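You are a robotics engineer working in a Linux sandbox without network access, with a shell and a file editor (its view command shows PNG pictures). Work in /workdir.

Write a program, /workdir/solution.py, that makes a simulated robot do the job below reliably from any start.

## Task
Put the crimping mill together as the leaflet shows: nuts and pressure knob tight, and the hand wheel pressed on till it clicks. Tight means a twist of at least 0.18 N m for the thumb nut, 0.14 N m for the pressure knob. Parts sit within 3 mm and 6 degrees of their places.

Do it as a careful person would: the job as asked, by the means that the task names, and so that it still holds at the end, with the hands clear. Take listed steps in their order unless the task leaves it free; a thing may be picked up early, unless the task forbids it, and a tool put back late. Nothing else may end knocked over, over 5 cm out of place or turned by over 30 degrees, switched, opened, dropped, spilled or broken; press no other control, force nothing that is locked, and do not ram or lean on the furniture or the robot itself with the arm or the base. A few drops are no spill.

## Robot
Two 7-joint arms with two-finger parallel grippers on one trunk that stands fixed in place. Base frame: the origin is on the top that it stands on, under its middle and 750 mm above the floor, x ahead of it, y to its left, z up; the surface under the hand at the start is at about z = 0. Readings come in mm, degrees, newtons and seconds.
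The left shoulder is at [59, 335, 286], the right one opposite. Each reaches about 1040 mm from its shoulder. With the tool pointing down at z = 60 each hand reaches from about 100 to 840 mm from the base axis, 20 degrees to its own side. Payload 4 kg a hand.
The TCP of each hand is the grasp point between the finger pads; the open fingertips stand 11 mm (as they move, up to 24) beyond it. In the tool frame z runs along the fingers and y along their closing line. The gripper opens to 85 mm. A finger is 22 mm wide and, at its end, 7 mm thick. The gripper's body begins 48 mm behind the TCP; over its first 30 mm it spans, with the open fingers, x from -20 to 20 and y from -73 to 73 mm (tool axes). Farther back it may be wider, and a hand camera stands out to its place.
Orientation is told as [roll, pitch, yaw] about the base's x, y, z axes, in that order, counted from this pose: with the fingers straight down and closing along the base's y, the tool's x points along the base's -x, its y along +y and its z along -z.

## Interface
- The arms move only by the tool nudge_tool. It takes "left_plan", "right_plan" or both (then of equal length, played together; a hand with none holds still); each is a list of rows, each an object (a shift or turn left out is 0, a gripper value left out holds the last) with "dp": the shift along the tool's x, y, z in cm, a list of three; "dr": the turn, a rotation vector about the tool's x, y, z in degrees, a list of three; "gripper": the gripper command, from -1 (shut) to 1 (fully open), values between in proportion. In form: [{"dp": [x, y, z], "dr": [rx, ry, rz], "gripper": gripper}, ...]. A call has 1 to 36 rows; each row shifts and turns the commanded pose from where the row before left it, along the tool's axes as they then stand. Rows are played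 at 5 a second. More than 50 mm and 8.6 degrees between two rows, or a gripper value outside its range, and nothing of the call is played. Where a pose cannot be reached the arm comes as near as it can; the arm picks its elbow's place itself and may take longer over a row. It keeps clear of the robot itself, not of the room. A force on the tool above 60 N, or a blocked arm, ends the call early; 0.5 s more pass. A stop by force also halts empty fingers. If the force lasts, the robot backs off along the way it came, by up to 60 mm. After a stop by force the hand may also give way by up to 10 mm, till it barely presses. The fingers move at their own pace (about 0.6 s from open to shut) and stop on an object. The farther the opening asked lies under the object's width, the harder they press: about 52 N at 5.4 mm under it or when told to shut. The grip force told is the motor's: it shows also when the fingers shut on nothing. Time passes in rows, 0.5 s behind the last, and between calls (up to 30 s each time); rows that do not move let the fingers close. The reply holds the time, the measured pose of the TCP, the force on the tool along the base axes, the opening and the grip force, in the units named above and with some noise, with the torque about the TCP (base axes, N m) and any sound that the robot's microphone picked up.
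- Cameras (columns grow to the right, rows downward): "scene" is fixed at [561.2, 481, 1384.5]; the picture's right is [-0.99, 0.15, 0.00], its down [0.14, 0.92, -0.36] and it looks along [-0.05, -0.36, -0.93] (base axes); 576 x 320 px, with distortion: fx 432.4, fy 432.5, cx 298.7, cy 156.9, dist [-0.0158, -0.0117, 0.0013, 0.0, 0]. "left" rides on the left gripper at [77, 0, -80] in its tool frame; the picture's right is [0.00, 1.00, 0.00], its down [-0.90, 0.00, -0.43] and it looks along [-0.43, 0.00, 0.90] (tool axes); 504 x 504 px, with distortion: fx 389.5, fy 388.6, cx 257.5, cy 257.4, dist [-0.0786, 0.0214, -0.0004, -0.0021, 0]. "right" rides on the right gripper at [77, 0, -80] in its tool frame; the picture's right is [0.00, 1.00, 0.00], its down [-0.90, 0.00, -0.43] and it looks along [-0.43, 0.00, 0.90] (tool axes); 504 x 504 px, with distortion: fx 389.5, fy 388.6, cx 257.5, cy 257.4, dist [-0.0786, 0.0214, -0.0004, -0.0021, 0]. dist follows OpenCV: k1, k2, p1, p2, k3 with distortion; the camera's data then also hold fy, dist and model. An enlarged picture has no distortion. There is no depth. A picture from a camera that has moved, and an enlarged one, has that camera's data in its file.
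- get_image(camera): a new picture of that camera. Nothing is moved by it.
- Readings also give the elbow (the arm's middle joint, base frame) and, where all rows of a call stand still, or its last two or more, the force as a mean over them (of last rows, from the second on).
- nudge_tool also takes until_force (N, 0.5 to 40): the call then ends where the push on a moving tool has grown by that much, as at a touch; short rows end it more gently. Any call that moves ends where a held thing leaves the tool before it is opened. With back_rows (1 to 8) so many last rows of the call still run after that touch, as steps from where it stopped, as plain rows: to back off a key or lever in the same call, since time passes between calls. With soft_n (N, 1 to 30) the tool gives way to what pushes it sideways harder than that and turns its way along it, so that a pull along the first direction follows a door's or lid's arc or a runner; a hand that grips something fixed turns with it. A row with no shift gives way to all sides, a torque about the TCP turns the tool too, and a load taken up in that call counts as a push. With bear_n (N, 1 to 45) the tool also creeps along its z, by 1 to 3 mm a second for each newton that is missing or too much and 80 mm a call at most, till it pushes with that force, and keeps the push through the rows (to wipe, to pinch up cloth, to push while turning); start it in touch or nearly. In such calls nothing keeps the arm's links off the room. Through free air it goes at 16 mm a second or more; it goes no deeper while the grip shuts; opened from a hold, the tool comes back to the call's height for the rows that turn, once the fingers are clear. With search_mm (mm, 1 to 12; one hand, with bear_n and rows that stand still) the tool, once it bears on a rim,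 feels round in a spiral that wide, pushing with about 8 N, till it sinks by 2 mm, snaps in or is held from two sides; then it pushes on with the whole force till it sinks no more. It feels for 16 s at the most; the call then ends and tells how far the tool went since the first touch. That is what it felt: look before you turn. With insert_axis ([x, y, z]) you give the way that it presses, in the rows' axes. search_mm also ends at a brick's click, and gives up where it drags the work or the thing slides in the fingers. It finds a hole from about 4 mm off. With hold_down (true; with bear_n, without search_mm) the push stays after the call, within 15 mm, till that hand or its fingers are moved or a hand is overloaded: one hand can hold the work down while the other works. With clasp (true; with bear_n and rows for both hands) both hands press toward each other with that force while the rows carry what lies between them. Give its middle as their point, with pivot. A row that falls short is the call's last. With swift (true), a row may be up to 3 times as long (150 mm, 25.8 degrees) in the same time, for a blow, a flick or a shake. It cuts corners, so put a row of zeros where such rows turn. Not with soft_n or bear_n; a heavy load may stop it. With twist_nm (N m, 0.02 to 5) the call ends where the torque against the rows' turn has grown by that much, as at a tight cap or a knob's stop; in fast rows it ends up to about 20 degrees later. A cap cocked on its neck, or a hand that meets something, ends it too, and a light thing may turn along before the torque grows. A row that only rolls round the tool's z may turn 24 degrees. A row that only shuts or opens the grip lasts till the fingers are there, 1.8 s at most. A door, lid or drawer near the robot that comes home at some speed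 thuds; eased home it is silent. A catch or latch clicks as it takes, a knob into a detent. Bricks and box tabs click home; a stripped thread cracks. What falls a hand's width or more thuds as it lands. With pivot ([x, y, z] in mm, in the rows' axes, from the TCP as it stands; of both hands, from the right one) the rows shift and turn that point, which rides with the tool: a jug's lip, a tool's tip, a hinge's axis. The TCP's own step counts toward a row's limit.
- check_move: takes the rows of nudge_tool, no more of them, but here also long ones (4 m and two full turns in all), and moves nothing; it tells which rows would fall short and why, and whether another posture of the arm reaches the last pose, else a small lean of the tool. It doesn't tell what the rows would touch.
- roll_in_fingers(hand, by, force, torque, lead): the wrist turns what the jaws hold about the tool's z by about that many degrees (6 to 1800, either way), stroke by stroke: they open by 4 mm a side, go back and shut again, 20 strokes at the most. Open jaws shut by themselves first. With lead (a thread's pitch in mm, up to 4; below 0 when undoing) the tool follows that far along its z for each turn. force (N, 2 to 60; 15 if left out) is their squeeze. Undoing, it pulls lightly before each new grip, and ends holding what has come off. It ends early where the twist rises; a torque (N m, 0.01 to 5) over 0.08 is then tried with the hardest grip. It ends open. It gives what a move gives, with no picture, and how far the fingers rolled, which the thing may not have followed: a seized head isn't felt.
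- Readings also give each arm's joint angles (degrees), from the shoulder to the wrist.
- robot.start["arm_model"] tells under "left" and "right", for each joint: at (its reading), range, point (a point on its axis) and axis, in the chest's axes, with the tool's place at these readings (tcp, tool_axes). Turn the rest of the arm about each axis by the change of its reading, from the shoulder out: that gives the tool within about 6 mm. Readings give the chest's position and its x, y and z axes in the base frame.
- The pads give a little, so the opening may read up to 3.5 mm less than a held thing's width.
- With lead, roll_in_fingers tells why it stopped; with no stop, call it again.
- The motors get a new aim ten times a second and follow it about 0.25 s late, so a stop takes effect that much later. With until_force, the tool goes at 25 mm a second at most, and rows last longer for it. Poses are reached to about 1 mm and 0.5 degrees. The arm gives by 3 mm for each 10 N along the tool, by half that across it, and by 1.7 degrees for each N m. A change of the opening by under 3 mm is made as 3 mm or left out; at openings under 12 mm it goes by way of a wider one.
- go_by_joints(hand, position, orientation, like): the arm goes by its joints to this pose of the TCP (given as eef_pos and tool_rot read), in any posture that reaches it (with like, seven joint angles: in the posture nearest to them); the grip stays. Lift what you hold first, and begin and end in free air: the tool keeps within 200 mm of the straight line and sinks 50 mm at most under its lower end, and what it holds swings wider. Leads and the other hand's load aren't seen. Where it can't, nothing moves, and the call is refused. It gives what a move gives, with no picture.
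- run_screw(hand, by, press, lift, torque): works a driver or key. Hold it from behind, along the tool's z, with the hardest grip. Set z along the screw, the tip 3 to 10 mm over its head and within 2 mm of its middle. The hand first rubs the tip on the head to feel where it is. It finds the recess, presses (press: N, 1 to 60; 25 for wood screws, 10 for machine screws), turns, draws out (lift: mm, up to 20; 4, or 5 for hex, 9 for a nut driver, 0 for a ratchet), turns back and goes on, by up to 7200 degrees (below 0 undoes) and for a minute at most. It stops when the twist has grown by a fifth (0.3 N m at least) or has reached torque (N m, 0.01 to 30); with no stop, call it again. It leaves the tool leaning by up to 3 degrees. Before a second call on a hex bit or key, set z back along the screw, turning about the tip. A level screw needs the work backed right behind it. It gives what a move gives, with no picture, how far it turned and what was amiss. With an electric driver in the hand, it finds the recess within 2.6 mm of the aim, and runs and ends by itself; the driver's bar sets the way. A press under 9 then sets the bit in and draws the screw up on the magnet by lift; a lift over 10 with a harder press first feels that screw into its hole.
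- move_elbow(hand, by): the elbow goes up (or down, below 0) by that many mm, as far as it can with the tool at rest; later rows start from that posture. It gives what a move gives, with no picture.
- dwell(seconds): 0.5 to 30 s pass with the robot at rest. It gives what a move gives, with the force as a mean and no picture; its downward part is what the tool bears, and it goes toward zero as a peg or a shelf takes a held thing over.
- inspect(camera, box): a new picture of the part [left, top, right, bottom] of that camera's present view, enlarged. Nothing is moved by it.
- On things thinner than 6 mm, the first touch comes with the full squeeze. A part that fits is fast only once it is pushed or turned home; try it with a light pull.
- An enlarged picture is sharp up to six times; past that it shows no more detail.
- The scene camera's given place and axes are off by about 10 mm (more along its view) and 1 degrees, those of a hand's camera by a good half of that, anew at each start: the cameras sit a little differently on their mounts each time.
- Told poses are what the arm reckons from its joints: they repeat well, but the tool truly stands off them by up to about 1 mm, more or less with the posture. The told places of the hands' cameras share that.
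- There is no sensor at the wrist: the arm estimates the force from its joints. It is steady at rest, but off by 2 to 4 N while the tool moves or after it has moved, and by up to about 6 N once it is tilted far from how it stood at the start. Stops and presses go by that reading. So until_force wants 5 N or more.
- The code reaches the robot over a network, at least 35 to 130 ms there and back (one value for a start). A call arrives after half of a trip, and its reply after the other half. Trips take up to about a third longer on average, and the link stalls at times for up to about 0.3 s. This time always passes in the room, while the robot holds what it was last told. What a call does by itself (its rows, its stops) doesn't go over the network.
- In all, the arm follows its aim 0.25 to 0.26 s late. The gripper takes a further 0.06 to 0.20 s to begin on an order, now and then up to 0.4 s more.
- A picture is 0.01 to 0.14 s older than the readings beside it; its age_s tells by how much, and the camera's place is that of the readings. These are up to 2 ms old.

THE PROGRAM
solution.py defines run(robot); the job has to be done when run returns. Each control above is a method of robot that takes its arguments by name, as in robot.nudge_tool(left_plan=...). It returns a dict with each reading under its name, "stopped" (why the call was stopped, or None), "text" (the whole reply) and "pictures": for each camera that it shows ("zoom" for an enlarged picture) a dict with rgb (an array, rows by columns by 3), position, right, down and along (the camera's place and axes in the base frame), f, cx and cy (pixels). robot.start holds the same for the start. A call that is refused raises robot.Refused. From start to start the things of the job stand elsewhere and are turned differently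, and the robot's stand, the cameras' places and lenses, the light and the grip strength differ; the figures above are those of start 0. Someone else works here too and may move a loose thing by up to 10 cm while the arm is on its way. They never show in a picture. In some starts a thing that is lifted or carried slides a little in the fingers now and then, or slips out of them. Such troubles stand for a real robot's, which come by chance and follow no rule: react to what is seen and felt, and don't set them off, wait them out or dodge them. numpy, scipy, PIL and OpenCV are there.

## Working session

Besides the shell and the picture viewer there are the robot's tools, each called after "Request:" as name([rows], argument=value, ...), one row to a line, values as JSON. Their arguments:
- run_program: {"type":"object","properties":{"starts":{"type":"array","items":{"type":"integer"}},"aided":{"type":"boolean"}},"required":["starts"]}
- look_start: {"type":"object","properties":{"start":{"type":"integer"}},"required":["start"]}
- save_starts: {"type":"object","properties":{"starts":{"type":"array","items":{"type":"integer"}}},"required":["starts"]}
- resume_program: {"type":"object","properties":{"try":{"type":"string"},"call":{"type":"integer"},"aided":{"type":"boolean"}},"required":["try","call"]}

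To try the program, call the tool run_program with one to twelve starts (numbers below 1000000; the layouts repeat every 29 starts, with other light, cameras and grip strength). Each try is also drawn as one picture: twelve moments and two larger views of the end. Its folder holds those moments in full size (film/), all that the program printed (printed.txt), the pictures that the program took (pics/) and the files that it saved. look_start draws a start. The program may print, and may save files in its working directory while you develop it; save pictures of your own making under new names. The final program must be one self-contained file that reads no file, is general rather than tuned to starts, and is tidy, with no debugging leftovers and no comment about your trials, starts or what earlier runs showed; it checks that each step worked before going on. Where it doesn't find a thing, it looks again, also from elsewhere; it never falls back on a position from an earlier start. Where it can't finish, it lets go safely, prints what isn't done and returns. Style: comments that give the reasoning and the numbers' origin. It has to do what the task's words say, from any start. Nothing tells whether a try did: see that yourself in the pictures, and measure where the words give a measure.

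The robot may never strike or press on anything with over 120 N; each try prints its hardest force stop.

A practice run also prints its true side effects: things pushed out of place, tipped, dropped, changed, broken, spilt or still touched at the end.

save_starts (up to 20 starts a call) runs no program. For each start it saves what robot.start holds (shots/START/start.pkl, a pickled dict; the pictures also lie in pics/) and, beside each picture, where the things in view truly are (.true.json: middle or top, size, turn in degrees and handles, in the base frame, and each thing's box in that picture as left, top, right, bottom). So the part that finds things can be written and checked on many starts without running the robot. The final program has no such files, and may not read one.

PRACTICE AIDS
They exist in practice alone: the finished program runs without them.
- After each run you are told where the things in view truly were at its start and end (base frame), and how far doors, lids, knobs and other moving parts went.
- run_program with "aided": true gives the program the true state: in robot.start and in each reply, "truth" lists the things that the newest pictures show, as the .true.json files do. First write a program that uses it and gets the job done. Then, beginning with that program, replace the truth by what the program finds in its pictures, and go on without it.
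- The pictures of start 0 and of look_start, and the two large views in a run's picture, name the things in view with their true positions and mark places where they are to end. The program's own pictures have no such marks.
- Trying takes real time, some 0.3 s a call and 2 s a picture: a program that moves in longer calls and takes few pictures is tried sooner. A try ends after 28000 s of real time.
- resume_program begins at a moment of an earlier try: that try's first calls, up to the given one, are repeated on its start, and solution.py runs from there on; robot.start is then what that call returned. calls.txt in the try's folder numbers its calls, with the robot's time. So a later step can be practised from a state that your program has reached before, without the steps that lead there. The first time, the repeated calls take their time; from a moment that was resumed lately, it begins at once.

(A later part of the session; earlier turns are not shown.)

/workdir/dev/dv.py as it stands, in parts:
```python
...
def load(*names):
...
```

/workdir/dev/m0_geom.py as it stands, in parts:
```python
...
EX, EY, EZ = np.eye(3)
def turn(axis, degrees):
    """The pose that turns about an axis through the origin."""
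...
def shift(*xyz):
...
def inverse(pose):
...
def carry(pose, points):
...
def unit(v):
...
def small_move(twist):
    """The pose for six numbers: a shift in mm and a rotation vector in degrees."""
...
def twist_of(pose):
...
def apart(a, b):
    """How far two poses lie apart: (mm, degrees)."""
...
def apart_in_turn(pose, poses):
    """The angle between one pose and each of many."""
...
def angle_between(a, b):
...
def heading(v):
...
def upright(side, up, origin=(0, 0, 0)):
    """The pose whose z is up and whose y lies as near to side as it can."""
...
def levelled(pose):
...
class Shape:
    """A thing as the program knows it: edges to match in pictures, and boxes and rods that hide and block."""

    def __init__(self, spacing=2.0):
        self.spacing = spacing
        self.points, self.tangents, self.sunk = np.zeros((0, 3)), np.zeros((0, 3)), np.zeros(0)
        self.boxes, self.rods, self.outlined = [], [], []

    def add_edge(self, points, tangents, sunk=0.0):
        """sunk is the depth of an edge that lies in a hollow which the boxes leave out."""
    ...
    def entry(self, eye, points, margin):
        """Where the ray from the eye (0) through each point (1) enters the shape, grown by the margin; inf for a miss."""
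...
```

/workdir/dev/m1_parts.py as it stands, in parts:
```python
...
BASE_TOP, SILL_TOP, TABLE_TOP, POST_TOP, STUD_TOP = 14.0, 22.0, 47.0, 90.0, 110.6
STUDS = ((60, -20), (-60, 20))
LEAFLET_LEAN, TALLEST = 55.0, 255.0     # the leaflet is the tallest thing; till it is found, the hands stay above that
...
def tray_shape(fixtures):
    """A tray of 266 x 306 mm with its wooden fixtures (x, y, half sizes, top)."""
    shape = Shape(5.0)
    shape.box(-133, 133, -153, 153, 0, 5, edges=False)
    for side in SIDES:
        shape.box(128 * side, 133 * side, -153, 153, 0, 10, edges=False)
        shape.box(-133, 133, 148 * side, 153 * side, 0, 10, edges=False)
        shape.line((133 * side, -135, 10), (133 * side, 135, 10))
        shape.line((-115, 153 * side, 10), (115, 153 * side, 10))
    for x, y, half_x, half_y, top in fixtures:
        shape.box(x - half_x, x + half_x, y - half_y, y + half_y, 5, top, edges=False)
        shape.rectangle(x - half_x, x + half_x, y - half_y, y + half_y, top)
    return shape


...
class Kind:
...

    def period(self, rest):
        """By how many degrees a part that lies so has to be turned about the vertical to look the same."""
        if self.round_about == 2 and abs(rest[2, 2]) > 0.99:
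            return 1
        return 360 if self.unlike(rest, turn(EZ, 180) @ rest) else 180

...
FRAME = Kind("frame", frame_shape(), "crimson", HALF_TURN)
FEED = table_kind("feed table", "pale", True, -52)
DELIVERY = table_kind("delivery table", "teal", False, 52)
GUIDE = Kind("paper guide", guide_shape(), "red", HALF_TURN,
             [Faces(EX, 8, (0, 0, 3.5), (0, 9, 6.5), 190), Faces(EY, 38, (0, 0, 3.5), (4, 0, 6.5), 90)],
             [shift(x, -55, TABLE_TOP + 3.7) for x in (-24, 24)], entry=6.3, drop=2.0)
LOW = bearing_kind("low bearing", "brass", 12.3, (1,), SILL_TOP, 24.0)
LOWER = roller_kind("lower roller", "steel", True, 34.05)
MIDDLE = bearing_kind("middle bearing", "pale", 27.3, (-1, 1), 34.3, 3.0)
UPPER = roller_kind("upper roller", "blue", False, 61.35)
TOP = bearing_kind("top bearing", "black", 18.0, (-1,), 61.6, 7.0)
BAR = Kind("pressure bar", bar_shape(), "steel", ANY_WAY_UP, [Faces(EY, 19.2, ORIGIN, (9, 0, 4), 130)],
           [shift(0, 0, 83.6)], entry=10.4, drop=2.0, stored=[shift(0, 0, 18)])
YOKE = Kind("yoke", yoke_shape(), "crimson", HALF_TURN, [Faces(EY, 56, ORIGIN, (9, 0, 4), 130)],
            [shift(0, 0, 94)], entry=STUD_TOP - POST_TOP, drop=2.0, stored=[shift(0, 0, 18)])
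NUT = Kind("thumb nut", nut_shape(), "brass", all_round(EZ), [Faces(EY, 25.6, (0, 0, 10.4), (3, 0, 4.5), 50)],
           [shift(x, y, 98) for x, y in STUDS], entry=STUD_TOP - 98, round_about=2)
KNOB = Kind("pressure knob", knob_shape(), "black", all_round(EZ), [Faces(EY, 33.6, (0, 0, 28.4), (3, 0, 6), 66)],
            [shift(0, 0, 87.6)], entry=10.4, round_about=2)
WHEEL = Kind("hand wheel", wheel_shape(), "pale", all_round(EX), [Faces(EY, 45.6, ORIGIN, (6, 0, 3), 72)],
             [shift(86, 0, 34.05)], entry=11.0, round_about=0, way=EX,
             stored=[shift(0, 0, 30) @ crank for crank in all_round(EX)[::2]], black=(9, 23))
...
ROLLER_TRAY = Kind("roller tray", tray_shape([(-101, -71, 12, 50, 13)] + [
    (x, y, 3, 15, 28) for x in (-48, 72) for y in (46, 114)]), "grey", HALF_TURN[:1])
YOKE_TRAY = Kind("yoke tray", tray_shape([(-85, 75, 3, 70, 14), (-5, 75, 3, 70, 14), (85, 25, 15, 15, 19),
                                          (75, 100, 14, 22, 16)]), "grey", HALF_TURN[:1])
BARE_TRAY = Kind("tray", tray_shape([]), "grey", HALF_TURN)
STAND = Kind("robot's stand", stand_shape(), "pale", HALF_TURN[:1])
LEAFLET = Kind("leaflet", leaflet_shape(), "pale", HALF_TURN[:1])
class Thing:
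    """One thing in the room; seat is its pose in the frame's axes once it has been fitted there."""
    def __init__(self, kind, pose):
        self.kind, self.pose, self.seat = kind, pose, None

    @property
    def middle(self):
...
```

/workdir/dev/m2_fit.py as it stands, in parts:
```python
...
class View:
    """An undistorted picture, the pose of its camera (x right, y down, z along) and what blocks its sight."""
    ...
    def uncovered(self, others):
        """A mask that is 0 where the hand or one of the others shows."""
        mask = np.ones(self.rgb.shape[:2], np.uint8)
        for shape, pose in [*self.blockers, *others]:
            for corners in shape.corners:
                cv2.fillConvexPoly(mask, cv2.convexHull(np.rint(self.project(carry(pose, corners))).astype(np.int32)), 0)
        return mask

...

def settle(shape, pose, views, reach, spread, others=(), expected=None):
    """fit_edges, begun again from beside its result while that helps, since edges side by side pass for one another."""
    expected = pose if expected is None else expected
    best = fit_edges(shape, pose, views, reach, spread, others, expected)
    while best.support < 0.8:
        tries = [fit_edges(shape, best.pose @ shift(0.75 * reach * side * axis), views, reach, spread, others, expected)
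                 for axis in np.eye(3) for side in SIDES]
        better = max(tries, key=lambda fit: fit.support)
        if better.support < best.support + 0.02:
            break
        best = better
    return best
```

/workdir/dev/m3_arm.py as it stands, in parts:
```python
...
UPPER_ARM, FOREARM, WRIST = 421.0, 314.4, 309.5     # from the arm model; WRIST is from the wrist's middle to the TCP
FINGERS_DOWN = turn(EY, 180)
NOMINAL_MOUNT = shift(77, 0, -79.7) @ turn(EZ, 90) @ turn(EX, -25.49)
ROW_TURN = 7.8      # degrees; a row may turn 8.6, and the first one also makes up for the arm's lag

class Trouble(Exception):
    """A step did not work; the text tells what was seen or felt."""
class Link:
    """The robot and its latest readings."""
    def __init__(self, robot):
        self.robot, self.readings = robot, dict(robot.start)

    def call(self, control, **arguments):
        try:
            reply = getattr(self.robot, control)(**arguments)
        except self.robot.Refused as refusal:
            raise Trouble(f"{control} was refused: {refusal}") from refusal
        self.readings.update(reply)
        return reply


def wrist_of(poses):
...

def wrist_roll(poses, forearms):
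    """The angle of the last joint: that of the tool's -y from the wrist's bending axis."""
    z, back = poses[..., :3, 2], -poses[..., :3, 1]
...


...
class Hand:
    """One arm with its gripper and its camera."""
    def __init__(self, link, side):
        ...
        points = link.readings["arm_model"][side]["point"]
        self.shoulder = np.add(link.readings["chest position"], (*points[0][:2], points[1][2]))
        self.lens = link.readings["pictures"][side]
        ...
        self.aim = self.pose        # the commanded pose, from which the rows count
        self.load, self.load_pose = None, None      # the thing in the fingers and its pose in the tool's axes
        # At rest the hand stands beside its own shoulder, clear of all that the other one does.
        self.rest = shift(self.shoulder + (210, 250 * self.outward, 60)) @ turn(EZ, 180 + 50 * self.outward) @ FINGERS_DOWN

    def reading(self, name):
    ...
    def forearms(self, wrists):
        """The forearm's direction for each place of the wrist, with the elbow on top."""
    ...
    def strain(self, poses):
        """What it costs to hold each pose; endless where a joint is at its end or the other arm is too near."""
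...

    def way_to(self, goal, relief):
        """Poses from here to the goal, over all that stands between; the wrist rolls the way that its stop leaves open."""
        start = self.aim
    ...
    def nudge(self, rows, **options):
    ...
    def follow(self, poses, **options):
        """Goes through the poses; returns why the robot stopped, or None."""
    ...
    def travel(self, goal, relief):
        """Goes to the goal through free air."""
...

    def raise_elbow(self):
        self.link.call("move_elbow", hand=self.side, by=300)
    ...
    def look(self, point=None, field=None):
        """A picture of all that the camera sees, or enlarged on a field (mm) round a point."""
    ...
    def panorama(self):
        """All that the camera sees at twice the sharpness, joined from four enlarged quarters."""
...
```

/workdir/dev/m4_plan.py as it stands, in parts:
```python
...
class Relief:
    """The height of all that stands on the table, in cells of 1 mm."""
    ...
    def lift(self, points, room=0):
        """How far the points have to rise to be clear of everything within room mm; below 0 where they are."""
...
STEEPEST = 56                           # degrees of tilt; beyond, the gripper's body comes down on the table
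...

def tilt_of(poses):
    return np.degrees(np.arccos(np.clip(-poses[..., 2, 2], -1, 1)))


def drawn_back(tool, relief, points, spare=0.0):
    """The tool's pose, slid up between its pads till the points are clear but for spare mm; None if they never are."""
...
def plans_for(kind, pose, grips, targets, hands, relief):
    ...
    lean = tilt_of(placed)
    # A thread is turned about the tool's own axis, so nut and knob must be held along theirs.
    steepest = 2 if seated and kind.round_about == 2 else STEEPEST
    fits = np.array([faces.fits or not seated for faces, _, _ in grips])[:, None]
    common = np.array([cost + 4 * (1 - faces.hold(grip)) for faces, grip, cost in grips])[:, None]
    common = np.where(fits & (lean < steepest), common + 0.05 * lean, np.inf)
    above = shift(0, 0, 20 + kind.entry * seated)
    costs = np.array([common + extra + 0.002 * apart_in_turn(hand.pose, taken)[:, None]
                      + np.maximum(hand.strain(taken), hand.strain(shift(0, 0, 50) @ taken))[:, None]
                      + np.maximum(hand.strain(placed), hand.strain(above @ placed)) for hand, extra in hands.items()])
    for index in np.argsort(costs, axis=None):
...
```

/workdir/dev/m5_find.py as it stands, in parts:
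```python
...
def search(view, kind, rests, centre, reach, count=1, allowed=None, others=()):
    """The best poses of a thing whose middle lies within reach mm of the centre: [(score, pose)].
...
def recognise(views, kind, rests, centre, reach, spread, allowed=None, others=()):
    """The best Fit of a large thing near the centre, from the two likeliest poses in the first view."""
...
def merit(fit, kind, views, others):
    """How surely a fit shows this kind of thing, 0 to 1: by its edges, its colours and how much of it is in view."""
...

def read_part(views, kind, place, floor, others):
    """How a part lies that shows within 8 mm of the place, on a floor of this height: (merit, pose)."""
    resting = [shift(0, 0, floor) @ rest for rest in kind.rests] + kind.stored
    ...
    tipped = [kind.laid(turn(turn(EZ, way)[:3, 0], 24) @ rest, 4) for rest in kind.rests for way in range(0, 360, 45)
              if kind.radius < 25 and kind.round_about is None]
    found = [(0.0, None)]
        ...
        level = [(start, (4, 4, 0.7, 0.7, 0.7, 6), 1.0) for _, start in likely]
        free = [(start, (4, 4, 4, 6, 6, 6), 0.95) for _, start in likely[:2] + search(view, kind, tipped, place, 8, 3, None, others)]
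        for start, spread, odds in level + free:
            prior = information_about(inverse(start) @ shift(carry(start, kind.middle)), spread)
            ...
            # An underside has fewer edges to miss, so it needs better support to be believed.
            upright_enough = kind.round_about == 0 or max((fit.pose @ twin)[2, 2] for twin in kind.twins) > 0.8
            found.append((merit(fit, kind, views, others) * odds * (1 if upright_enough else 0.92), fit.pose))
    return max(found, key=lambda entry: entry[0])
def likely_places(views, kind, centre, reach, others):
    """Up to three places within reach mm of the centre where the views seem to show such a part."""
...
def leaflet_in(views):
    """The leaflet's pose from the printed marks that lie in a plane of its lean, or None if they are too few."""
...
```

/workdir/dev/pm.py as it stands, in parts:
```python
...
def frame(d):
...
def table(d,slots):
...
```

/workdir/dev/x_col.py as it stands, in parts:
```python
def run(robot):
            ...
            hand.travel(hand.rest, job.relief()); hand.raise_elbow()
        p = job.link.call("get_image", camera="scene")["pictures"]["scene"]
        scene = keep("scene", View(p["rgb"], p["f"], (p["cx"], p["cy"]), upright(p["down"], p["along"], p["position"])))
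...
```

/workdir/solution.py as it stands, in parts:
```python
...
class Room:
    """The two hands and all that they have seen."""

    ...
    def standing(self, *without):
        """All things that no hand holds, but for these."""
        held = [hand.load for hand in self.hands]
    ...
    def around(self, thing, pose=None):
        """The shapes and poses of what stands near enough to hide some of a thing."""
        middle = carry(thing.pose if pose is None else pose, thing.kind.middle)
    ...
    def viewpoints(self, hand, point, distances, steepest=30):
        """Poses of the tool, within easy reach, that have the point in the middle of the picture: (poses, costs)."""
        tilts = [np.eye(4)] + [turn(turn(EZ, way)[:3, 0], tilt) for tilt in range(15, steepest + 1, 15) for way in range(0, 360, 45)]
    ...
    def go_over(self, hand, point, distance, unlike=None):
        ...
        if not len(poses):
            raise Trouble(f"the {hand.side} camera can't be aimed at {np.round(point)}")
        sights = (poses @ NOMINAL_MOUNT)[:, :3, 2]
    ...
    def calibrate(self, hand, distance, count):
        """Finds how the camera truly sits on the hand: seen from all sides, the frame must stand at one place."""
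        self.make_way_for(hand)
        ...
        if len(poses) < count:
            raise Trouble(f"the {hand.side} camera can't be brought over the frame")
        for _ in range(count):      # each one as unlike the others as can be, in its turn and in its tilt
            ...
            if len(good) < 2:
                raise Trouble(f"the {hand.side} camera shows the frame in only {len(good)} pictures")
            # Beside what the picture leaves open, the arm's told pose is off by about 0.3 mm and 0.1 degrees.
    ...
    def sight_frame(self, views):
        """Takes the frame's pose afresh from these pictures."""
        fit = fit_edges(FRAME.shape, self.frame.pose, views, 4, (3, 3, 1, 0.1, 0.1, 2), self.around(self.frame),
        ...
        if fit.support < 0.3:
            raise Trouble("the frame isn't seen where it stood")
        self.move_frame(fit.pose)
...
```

```bash
cd /workdir/dev; cp -r /workdir/dev /tmp/dev_backup_ctx4; python3 - <<'EOF'
import re
def sub(path, old, new, count=1):
    s = open(path).read()
    assert s.count(old) >= 1, (path, old)
    open(path, 'w').write(s.replace(old, new, count))

# ---- shapes: trays do not mask what lies in them
sub('m0_geom.py', '''    def __init__(self, spacing=2.0):
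        self.spacing = spacing
''', '''    def __init__(self, spacing=2.0, backdrop=False):
        """spacing is that of the edge points; a backdrop is a thing in whose outline others are to be sought."""
        self.spacing, self.backdrop = spacing, backdrop
''')
sub('m1_parts.py', 'shape = Shape(5.0)\n', 'shape = Shape(5.0, backdrop=True)\n')
sub('m2_fit.py', '''            for corners in shape.corners:
''', '''            for corners in shape.corners * (not shape.backdrop):
''')
sub('m1_parts.py', '[shift(86, 0, 34.05)], entry=11.0', '[shift(85, 0, 34.05)], entry=12.0')
sub('m1_parts.py', '''        self.kind, self.pose, self.seat = kind, pose, None
''', '''        self.kind, self.pose, self.seat = kind, pose, None
        self.set_down = False       # whether a hand has laid it where it is
''')
sub('m1_parts.py', '''    def period(self, rest):''', '''    def tilt(self, pose):
        """By how many degrees a part at this pose lies off the way up that it has in the mill."""
        return min(angle_between((pose @ twin)[:3, 2], EZ) for twin in self.twins)

    def period(self, rest):''')

# ---- arms
sub('m3_arm.py', '''        self.robot, self.readings = robot, dict(robot.start)
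''', '''        self.robot, self.readings, self.sounds = robot, dict(robot.start), []
''')
sub('m3_arm.py', '''        self.readings.update(reply)
''', '''        self.readings.update(reply)
        self.sounds += [reply["heard"]] if reply.get("heard") else []
''')
sub('m3_arm.py', '''        self.load, self.load_pose = None, None      # the thing in the fingers and its pose in the tool's axes
        # At rest the hand stands beside its own shoulder, clear of all that the other one does.
        self.rest = shift(self.shoulder + (210, 250 * self.outward, 60)) @ turn(EZ, 180 + 50 * self.outward) @ FINGERS_DOWN
''', '''        self.load, self.faces = None, None      # the thing in the fingers, and by which faces they hold it
        self.taken = self.load_pose = None      # its pose in the tool's axes: as it was taken, and as last seen
        # At rest the hand stands 36 degrees to its own side, clear of all that the other one does.
        self.rest = shift(self.shoulder + (360, 265 * self.outward, 80)) @ turn(EZ, 180 + 36 * self.outward) @ FINGERS_DOWN
''')
sub('m3_arm.py', '''    def way_to(self, goal, relief):''', '''    def links(self, pose):
        """Points along the forearm and the wrist, with the tool at this pose."""
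        wrist = wrist_of(pose)
        return np.vstack([np.linspace(wrist - FOREARM * self.forearms(wrist), wrist, 8),
                          np.linspace(wrist, wrist + 140 * pose[:3, 2], 4)])

    def way_to(self, goal, relief):''')
sub('m3_arm.py', '''    def raise_elbow(self):''', '''    def go_home(self, relief):
        """Goes to rest, and there into the posture that strain() reckons with: the shoulder faces the hand."""
        stopped = self.follow(self.way_to(self.rest, relief))
        if stopped:
            raise Trouble(f"the {self.side} hand was stopped on its way to rest: {stopped}")
        if apart(self.pose, self.rest)[0] > 10 or np.abs(self.reading("joint angles") - REST_JOINTS).max() > 60:
            self.link.call("go_by_joints", hand=self.side, position=self.rest[:3, 3].tolist(),
                           orientation=[0, 0, heading(-self.rest[:3, 0])], like=REST_JOINTS)
        self.raise_elbow()

    def push(self, step):
        """Moves the aim by a step (base axes) even though the tool can't follow, and reads the force at rest."""
        return self.nudge([{"dp": (step @ self.aim[:3, :3] / 10).tolist()}, {}, {}])

    def ease(self, way):
        """Takes back what the arm has been strained by, till less than 3 N push the tool this way."""
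        for _ in range(8):
            force = self.reading("wrist_force") @ way
            if force < 3:
                break
            self.push(0.6 * force * way)    # arm and pads together give by 0.6 to 1 mm for each N
        self.aim = self.pose

    def raise_elbow(self):''')
sub('m3_arm.py', '''ROW_TURN = 7.8''', '''REST_JOINTS = [-36, 20, 0, 85, 0, 75, 0]    # the same for both arms, which are mirrored
ROW_TURN = 7.8''')

# ---- planner: a thread may be set on with any grip, at a price
sub('m4_plan.py', '''    # A thread is turned about the tool's own axis, so nut and knob must be held along theirs.
    steepest = 2 if seated and kind.round_about == 2 else STEEPEST
''', '')
sub('m4_plan.py', '''    common = np.where(fits & (lean < steepest), common + 0.05 * lean, np.inf)
''', '''    common = np.where(fits & (lean < STEEPEST), common + 0.05 * lean, np.inf)
''')
sub('m4_plan.py', '''    costs = np.array([common + extra + 0.002''', '''    threaded = seated and kind.round_about == 2
    costs = np.array([common + extra + 2 * (threaded and ~hand.can_screw(placed)) + 0.002''')
sub('m4_plan.py', ''' + 0.002 * apart_in_turn(hand.pose, taken)[:, None]
                      + np.maximum(hand.strain(taken)''', '''
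                      + 0.002 * apart_in_turn(hand.pose, taken)[:, None]
                      + np.maximum(hand.strain(taken)''')
sub('m4_plan.py', '''def tilt_of(poses):
    return np.degrees(np.arccos(np.clip(-poses[..., 2, 2], -1, 1)))


''', '')
sub('m3_arm.py', '''def wrist_roll(poses, forearms):''', '''def tilt_of(poses):
    return np.degrees(np.arccos(np.clip(-poses[..., 2, 2], -1, 1)))


def wrist_roll(poses, forearms):''')
sub('m3_arm.py', '''    def links(self, pose):''', '''    def can_screw(self, poses):
        """Whether the tool points straight down, with room left in the wrist for a thread's first half turn."""
        return (tilt_of(poses) < 2) & (wrist_roll(poses, self.forearms(wrist_of(poses))) < -10)

    def links(self, pose):''')

# ---- reading a part: the pose known so far is tried too
sub('m5_find.py', '''def read_part(views, kind, place, floor, others):
    """How a part lies that shows within 8 mm of the place, on a floor of this height: (merit, pose)."""''',
'''def read_part(views, kind, place, floor, others, known=()):
    """How a part lies that shows within 8 mm of the place, on a floor of this height: (merit, pose).

    known are further poses that it may have.
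    """''')
sub('m5_find.py', '''              if kind.radius < 25 and kind.round_about is None]''', '''              if kind.radius < 25]''')
sub('m5_find.py', '''        free = [(start, (4, 4, 4, 6, 6, 6), 0.95) for _, start in likely[:2] + search(view, kind, tipped, place, 8, 3, None, others)]
''', '''        likely = likely[:2] + search(view, kind, tipped, place, 8, 3, None, others)
        free = [(start, (4, 4, 4, 6, 6, 6), 0.95) for start in (*known, *(pose for _, pose in likely))]
''')
sub('m5_find.py', '''            upright_enough = kind.round_about == 0 or max((fit.pose @ twin)[2, 2] for twin in kind.twins) > 0.8
            found.append((merit(fit, kind, views, others) * odds * (1 if upright_enough else 0.92), fit.pose))''',
'''            found.append((merit(fit, kind, views, others) * odds * (1 if kind.tilt(fit.pose) < 37 else 0.92), fit.pose))''')
EOF
cat > m6_room.py <<'EOF'
# ---------------------------------------------------------------- what is known of the room
SURE = 0.57     # the merit from which a part counts as seen: parts get 0.62 and more, what only looks like one 0.54
LEVEL = [np.eye(4)]
# What lies in and round each tray. The first of them lies on the fixtures in the tray's +y half.
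CONTENTS = {ROLLER_TRAY: (UPPER, LOWER, GUIDE, LOW, TOP, MIDDLE), YOKE_TRAY: (YOKE, DELIVERY, FEED, BAR, WHEEL, KNOB, NUT)}


class Room:
    """The two hands and all that they have seen."""

    def __init__(self, robot):
        self.link = Link(robot)
        self.hands = [Hand(self.link, side) for side in ("left", "right")]
        self.stand, self.frame, self.leaflet = Thing(STAND, np.eye(4)), None, None
        self.trays, self.parts = [], []
        self.last_seen = {}     # for a kind of which one went missing, where that was

    def standing(self, *without):
        """All things that no hand holds, but for these."""
        held = [hand.load for hand in self.hands]
        return [thing for thing in (self.stand, self.frame, self.leaflet, *self.trays, *self.parts)
                if thing and thing not in held and thing not in without]

    def relief(self, *without):
        return Relief(self.standing(*without), self.frame.pose[2, 3] if self.leaflet else TALLEST)

    def around(self, thing, pose=None):
        """The shapes and poses of what stands near enough to hide some of a thing."""
        middle = carry(thing.pose if pose is None else pose, thing.kind.middle)
        near = [(other.kind.shape, other.pose) for other in self.standing(thing)
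                if np.linalg.norm(other.middle - middle) < other.kind.radius + thing.kind.radius + 30]
        return near + [(hand.load.kind.shape, hand.pose @ hand.load_pose) for hand in self.hands
                       if hand.load and hand.load is not thing]

    def floor_at(self, point):
        in_tray = any((np.abs(carry(inverse(tray.pose), point)[:2]) < TRAY_HALF).all() for tray in self.trays)
        return self.frame.pose[2, 3] + TRAY_FLOOR * in_tray

    def loose(self, kind):
        return [thing for thing in self.parts if thing.kind is kind and thing.seat is None]

    def forget(self, thing):
        self.parts.remove(thing)
        self.last_seen[thing.kind] = thing.middle

    def move_frame(self, pose):
        self.frame.pose = pose
        for thing in self.parts:
            if thing.seat is not None:
                thing.pose = pose @ thing.seat

    # -------- where the hands go
    def other(self, hand):
        return self.hands[1 - self.hands.index(hand)]

    def hand_for(self, point):
        return min(self.hands, key=lambda hand: np.linalg.norm(hand.shoulder - point))

    def make_way_for(self, hand):
        idle = self.other(hand)
        if apart(idle.pose, idle.rest)[0] > 20:
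            idle.go_home(self.relief())

    def viewpoints(self, hand, point, distances):
        """Poses of the tool, within easy reach, that have the point in the middle of the picture: (poses, costs)."""
        tilts = [np.eye(4)] + [turn(turn(EZ, way)[:3, 0], tilt) for tilt in (15, 30) for way in range(0, 360, 45)]
        turns = np.array([tilt @ turn(EZ, yaw) @ FINGERS_DOWN for tilt in tilts for yaw in range(0, 360, 20)])
        poses = np.array([shift(point - carry(pose @ NOMINAL_MOUNT, distance * EZ)) @ pose
                          for distance in distances for pose in turns])
        costs, relief, outline = hand.strain(poses), self.relief(), hand.outline()[::3]
        usable = [n for n in np.flatnonzero(costs < 2) if relief.lift(carry(poses[n], outline), 12) < -15]
        return poses[usable], costs[usable]

    def go_over(self, hand, point, distance, sight=-EZ, unlike=None):
        """Aims the camera at a point, as nearly along the sight as the arm allows, but from beside an unlike view."""
        self.make_way_for(hand)
        poses, costs = self.viewpoints(hand, point, (distance, distance + 50))
        if not len(poses):
            raise Trouble(f"the {hand.side} camera can't be aimed at {np.round(point)}")
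        sights = (poses @ NOMINAL_MOUNT)[:, :3, 2]
        costs = costs + 12 * (1 - sights @ unit(sight)) + 0.004 * apart_in_turn(hand.pose, poses)
        if unlike:
            costs += 8 * np.maximum(0.45 - np.linalg.norm(sights - unlike.camera[:3, 2], axis=1), 0)
        hand.travel(poses[costs.argmin()], self.relief())

    def views_over(self, place):
        """Two sharp views, 25 degrees apart, of all within 250 mm of a place on the table."""
        hand = self.hand_for(place)
        self.go_over(hand, place, 420)
        first = hand.panorama()
        self.go_over(hand, place, 420, unlike=first)
        return [first, hand.panorama()]

    # -------- the frame, and the cameras by it
    def likely_frame_places(self):
        if self.frame:
            yield self.frame.pose[:3, 3]
        for hand in self.hands:
            hand.go_home(self.relief())
        picture = self.link.call("get_image", camera="scene")["pictures"]["scene"]
        scene = View(picture["rgb"], picture["f"], (picture["cx"], picture["cy"]),
                     upright(picture["down"], picture["along"], picture["position"]))
        # The frame has to stand where both hands reach it.
        yield from (pose[:3, 3] for _, pose in search(scene, FRAME, LEVEL, (500, 0), 400, 3))
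        yield from np.array(list(itertools.product((550, 350), (0, -220, 220), (0,))), float)

    def find_frame(self):
        for place in self.likely_frame_places():
            hand = next((hand for hand in self.hands if hand.load), self.hand_for(place))
            self.go_over(hand, place, 420)
            fit = recognise([hand.look()], FRAME, LEVEL, place, 130, (10, 10, 10, 2, 2, 10))
            if fit.support > 0.4:
                self.frame = self.frame or Thing(FRAME, fit.pose)
                # The frame is the same when turned by half, but the parts on it keep their sides.
                pose = min((levelled(fit.pose) @ twin for twin in FRAME.twins), key=lambda p: apart(p, self.frame.pose)[1])
                return self.move_frame(shift(0, 0, self.frame.pose[2, 3] - pose[2, 3]) @ pose)
        raise Trouble("the frame isn't seen anywhere")

    def sight_frame(self, views):
        """Takes the frame's pose afresh from these pictures."""
        fit = settle(FRAME.shape, self.frame.pose, views, 4, (3, 3, 1, 0.1, 0.1, 2), self.around(self.frame),
                     levelled(self.frame.pose), enough=0.6)
        if fit.support < 0.45:
            raise Trouble("the frame isn't seen where it stood")
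        self.move_frame(fit.pose)

    def calibrate(self, hand, distance, count):
        """Finds how the camera truly sits on the hand: seen from all sides, the frame must stand at one place."""
        self.make_way_for(hand)
        poses, costs = self.viewpoints(hand, self.frame.middle, (distance,))
        steep = (poses @ NOMINAL_MOUNT)[:, 2, 2] < -0.65
        poses, costs, chosen = poses[steep], costs[steep], []
        if len(poses) < count:
            raise Trouble(f"the {hand.side} camera can't be brought over the frame")
        for _ in range(count):      # each one as unlike the others as can be, in its turn and in its tilt
            unlike = [0.15 * apart_in_turn(pose, poses) + 57 * np.linalg.norm(poses[:, 2, :3] - pose[2, :3], axis=1)
                      for pose in chosen]
            chosen.append(poses[np.argmax(np.min(unlike, axis=0, initial=90) - 8 * costs)])
        views = []
        for goal in sorted(chosen, key=lambda pose: hand.outward * -wrist_roll(pose, hand.forearms(wrist_of(pose)))):
            hand.travel(goal, self.relief())
            views.append(hand.look(self.frame.middle, 270))
        for reach in (40, 10, 5):
            self.fit_mount(hand, views, reach)

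    def fit_mount(self, hand, views, reach):
        """Brings the camera's mount and the frame's pose into line with views that are off by reach mm at most."""
        known = self.frame.pose
        heights = [shift(0, 0, known[2, 3] + z * reach / 3) for z in (-1, 0, 1)]
        fits = [recognise([view], FRAME, heights, known[:3, 3], reach, (10, 10, 10, 2, 2, 3),
                          lambda pose: apart(pose, known)[1] < 25) for view in views]
        good = [(view, fit) for view, fit in zip(views, fits) if fit.support > max(0.4, 0.7 * max(f.support for f in fits))]
        if len(good) < 3:
            raise Trouble(f"the {hand.side} camera shows the frame in only {len(good)} pictures")
        # Beside what the picture leaves open, the arm's told pose is off by about 0.3 mm and 0.1 degrees.
        weights = [np.linalg.cholesky(np.linalg.inv(np.linalg.inv(fit.information) + np.diag([0.09] * 3 + [0.01] * 3))).T
                   for _, fit in good]
        sights = [(view.told, inverse(view.camera) @ fit.pose) for view, fit in good]

        def misses(x):
            mount, back = small_move(x[:6]), inverse(known @ small_move(x[6:]))
            each = [weight @ twist_of(back @ told @ mount @ seen) for weight, (told, seen) in zip(weights, sights)]
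            return np.concatenate([*each, x[:6] / (6, 6, 6, 0.6, 0.6, 0.6)])

        found = least_squares(misses, np.r_[twist_of(hand.mount), np.zeros(6)], loss="soft_l1", f_scale=2).x
        hand.mount = small_move(found[:6])
        self.move_frame(levelled(known @ small_move(found[6:])))
        for view in views:
            view.camera = view.told @ hand.mount

    # -------- leaflet, trays and parts
    def find_leaflet(self, hand):
        """The leaflet is what the hands could knock over. It faces the frame, so it is sought from over the frame."""
        centre = self.frame.pose[:3, 3]
        for turned in (0, 55, -55, 110, -110, 180):
            way = turn(EZ, heading(-centre) + turned)[:3, 0]
            point = centre + 280 * way + 120 * EZ
            for _ in range(3):
                views = self.stereo_views(hand, point, 0.4 * way - EZ)
                pose = leaflet_in(views) if views else None
                if pose is None:
                    break
                # Its ends are known only if all of it was in view.
                way, aimed, point = pose[:3, 1], point, carry(pose, LEAFLET.middle)
                if np.linalg.norm(point - aimed) < 70:
                    self.leaflet = Thing(LEAFLET, settle(LEAFLET.shape, pose, views, 8, (8, 3, 1, 0.2, 0.2, 1)).pose)
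                    return
        raise Trouble("the leaflet isn't seen, so the hands can't go down safely")

    def stereo_views(self, hand, point, sight):
        """Two views of a point, from places 90 mm apart with the camera turned alike; none if it is out of reach."""
        if not len(self.viewpoints(hand, point, (520, 570))[0]):
            return []
        self.go_over(hand, point, 520, sight)
        first = hand.panorama()
        beside = np.array([shift(90 * turn(EZ, way)[:3, 0]) @ hand.aim for way in range(0, 360, 45)])
        hand.travel(beside[np.argmin(hand.strain(beside) + np.abs((beside - hand.aim)[:, :3, 3] @ sight) / 40)], self.relief())
        return [first, hand.panorama()]

    def find_trays(self):
        """Looks all round the frame, first to its two sides along the leaflet, and lists what lies in each tray."""
        for way in (0, 180, 315, 225, 270):
            place = self.frame.pose[:3, 3] + 300 * (self.leaflet.pose @ turn(EZ, way))[:3, 0]
            if len(self.trays) == 2 or any(np.linalg.norm(tray.middle - place) < 200 for tray in self.trays):
                continue
            hand, spread = self.hand_for(place), (10, 10, 2, 0.3, 0.3, 5)
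            self.go_over(hand, place, 420)
            fit = recognise([hand.look()], BARE_TRAY, LEVEL, place, 130, spread)
            if fit.support > 0.4:
                views = self.views_over(fit.pose[:3, 3])
                fit = recognise(views, BARE_TRAY, LEVEL, fit.pose[:3, 3], 40, spread)
                if fit.support > 0.6:
                    self.list_contents(Thing(BARE_TRAY, levelled(fit.pose)), views)

    def list_contents(self, tray, views):
        self.trays.append(tray)
        for kind, (first, *others) in CONTENTS.items():
            found = self.pick_out(views, first, tray.middle)
            if found:
                tray.kind = kind
                tray.pose = tray.pose @ turn(EZ, 180 * (carry(inverse(tray.pose), found[0].middle)[1] < 0))
                for other in others:
                    self.pick_out(views, other, tray.middle)
                return

    def pick_out(self, views, kind, centre):
        """Adds the missing parts of a kind that the views show within 250 mm of the centre, and returns them."""
        others = [(thing.kind.shape, thing.pose) for thing in self.standing(*self.trays)]
        missing, found = len(kind.seats) - sum(thing.kind is kind for thing in self.parts), []
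        places = likely_places(views, kind, centre, 250, others) if missing else []
        for score, pose in sorted((read_part(views, kind, place, self.floor_at(place), others) for place in places),
                                  key=lambda entry: -entry[0]):
            if score > SURE and len(found) < missing and all(
                    np.linalg.norm(carry(pose, kind.middle) - thing.middle) > min(kind.radius, thing.kind.radius, 20)
                    for thing in self.parts):
                found.append(Thing(kind, pose))
                self.parts.append(found[-1])
        return found

    def seek(self, kind):
        """Looks for a missing part: where it was last seen, in the trays, round the frame, and then farther out."""
        trays = [tray.middle for tray in sorted(self.trays, key=lambda tray: kind not in CONTENTS.get(tray.kind, ()))]
        centres = [*trays[:1], self.frame.pose[:3, 3], *trays[1:]]
        ring = [centre + 260 * turn(EZ, way)[:3, 0] for centre in centres for way in range(0, 360, 60)]
        looked = []
        for place in (*self.last_seen.get(kind, np.zeros(0)).reshape(-1, 3) * (1, 1, 0), *centres, *ring):
            if all(np.linalg.norm(place - other) > 120 for other in looked) and len(
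                    self.viewpoints(self.hand_for(place), place, (420, 470))[0]):
                looked.append(place)
                if self.pick_out(self.views_over(place), kind, place):
                    return
        raise Trouble(f"no {kind.name} is seen anywhere")

    def survey(self):
        self.find_frame()
        hand = self.hand_for(self.frame.middle)
        if not self.leaflet:
            self.calibrate(hand, 400, 4)
            self.find_leaflet(hand)
        for hand in (hand, self.other(hand)):
            self.calibrate(hand, 280, 6)
        self.find_trays()


EOF
python3 - <<'EOF'
def sub(path, old, new, count=1):
    s = open(path).read()
    assert s.count(old) >= 1, (path, old)
    open(path, 'w').write(s.replace(old, new, count))
sub('m2_fit.py', 'def settle(shape, pose, views, reach, spread, others=(), expected=None):', 'def settle(shape, pose, views, reach, spread, others=(), expected=None, enough=0.8):')
sub('m2_fit.py', 'while best.support < 0.8:', 'while best.support < enough:')
sub('m1_parts.py', 'STUDS = (', 'TRAY_HALF, TRAY_FLOOR = (133, 153), 5.0\nSTUDS = (')
EOF
```

```text
(no output)
```

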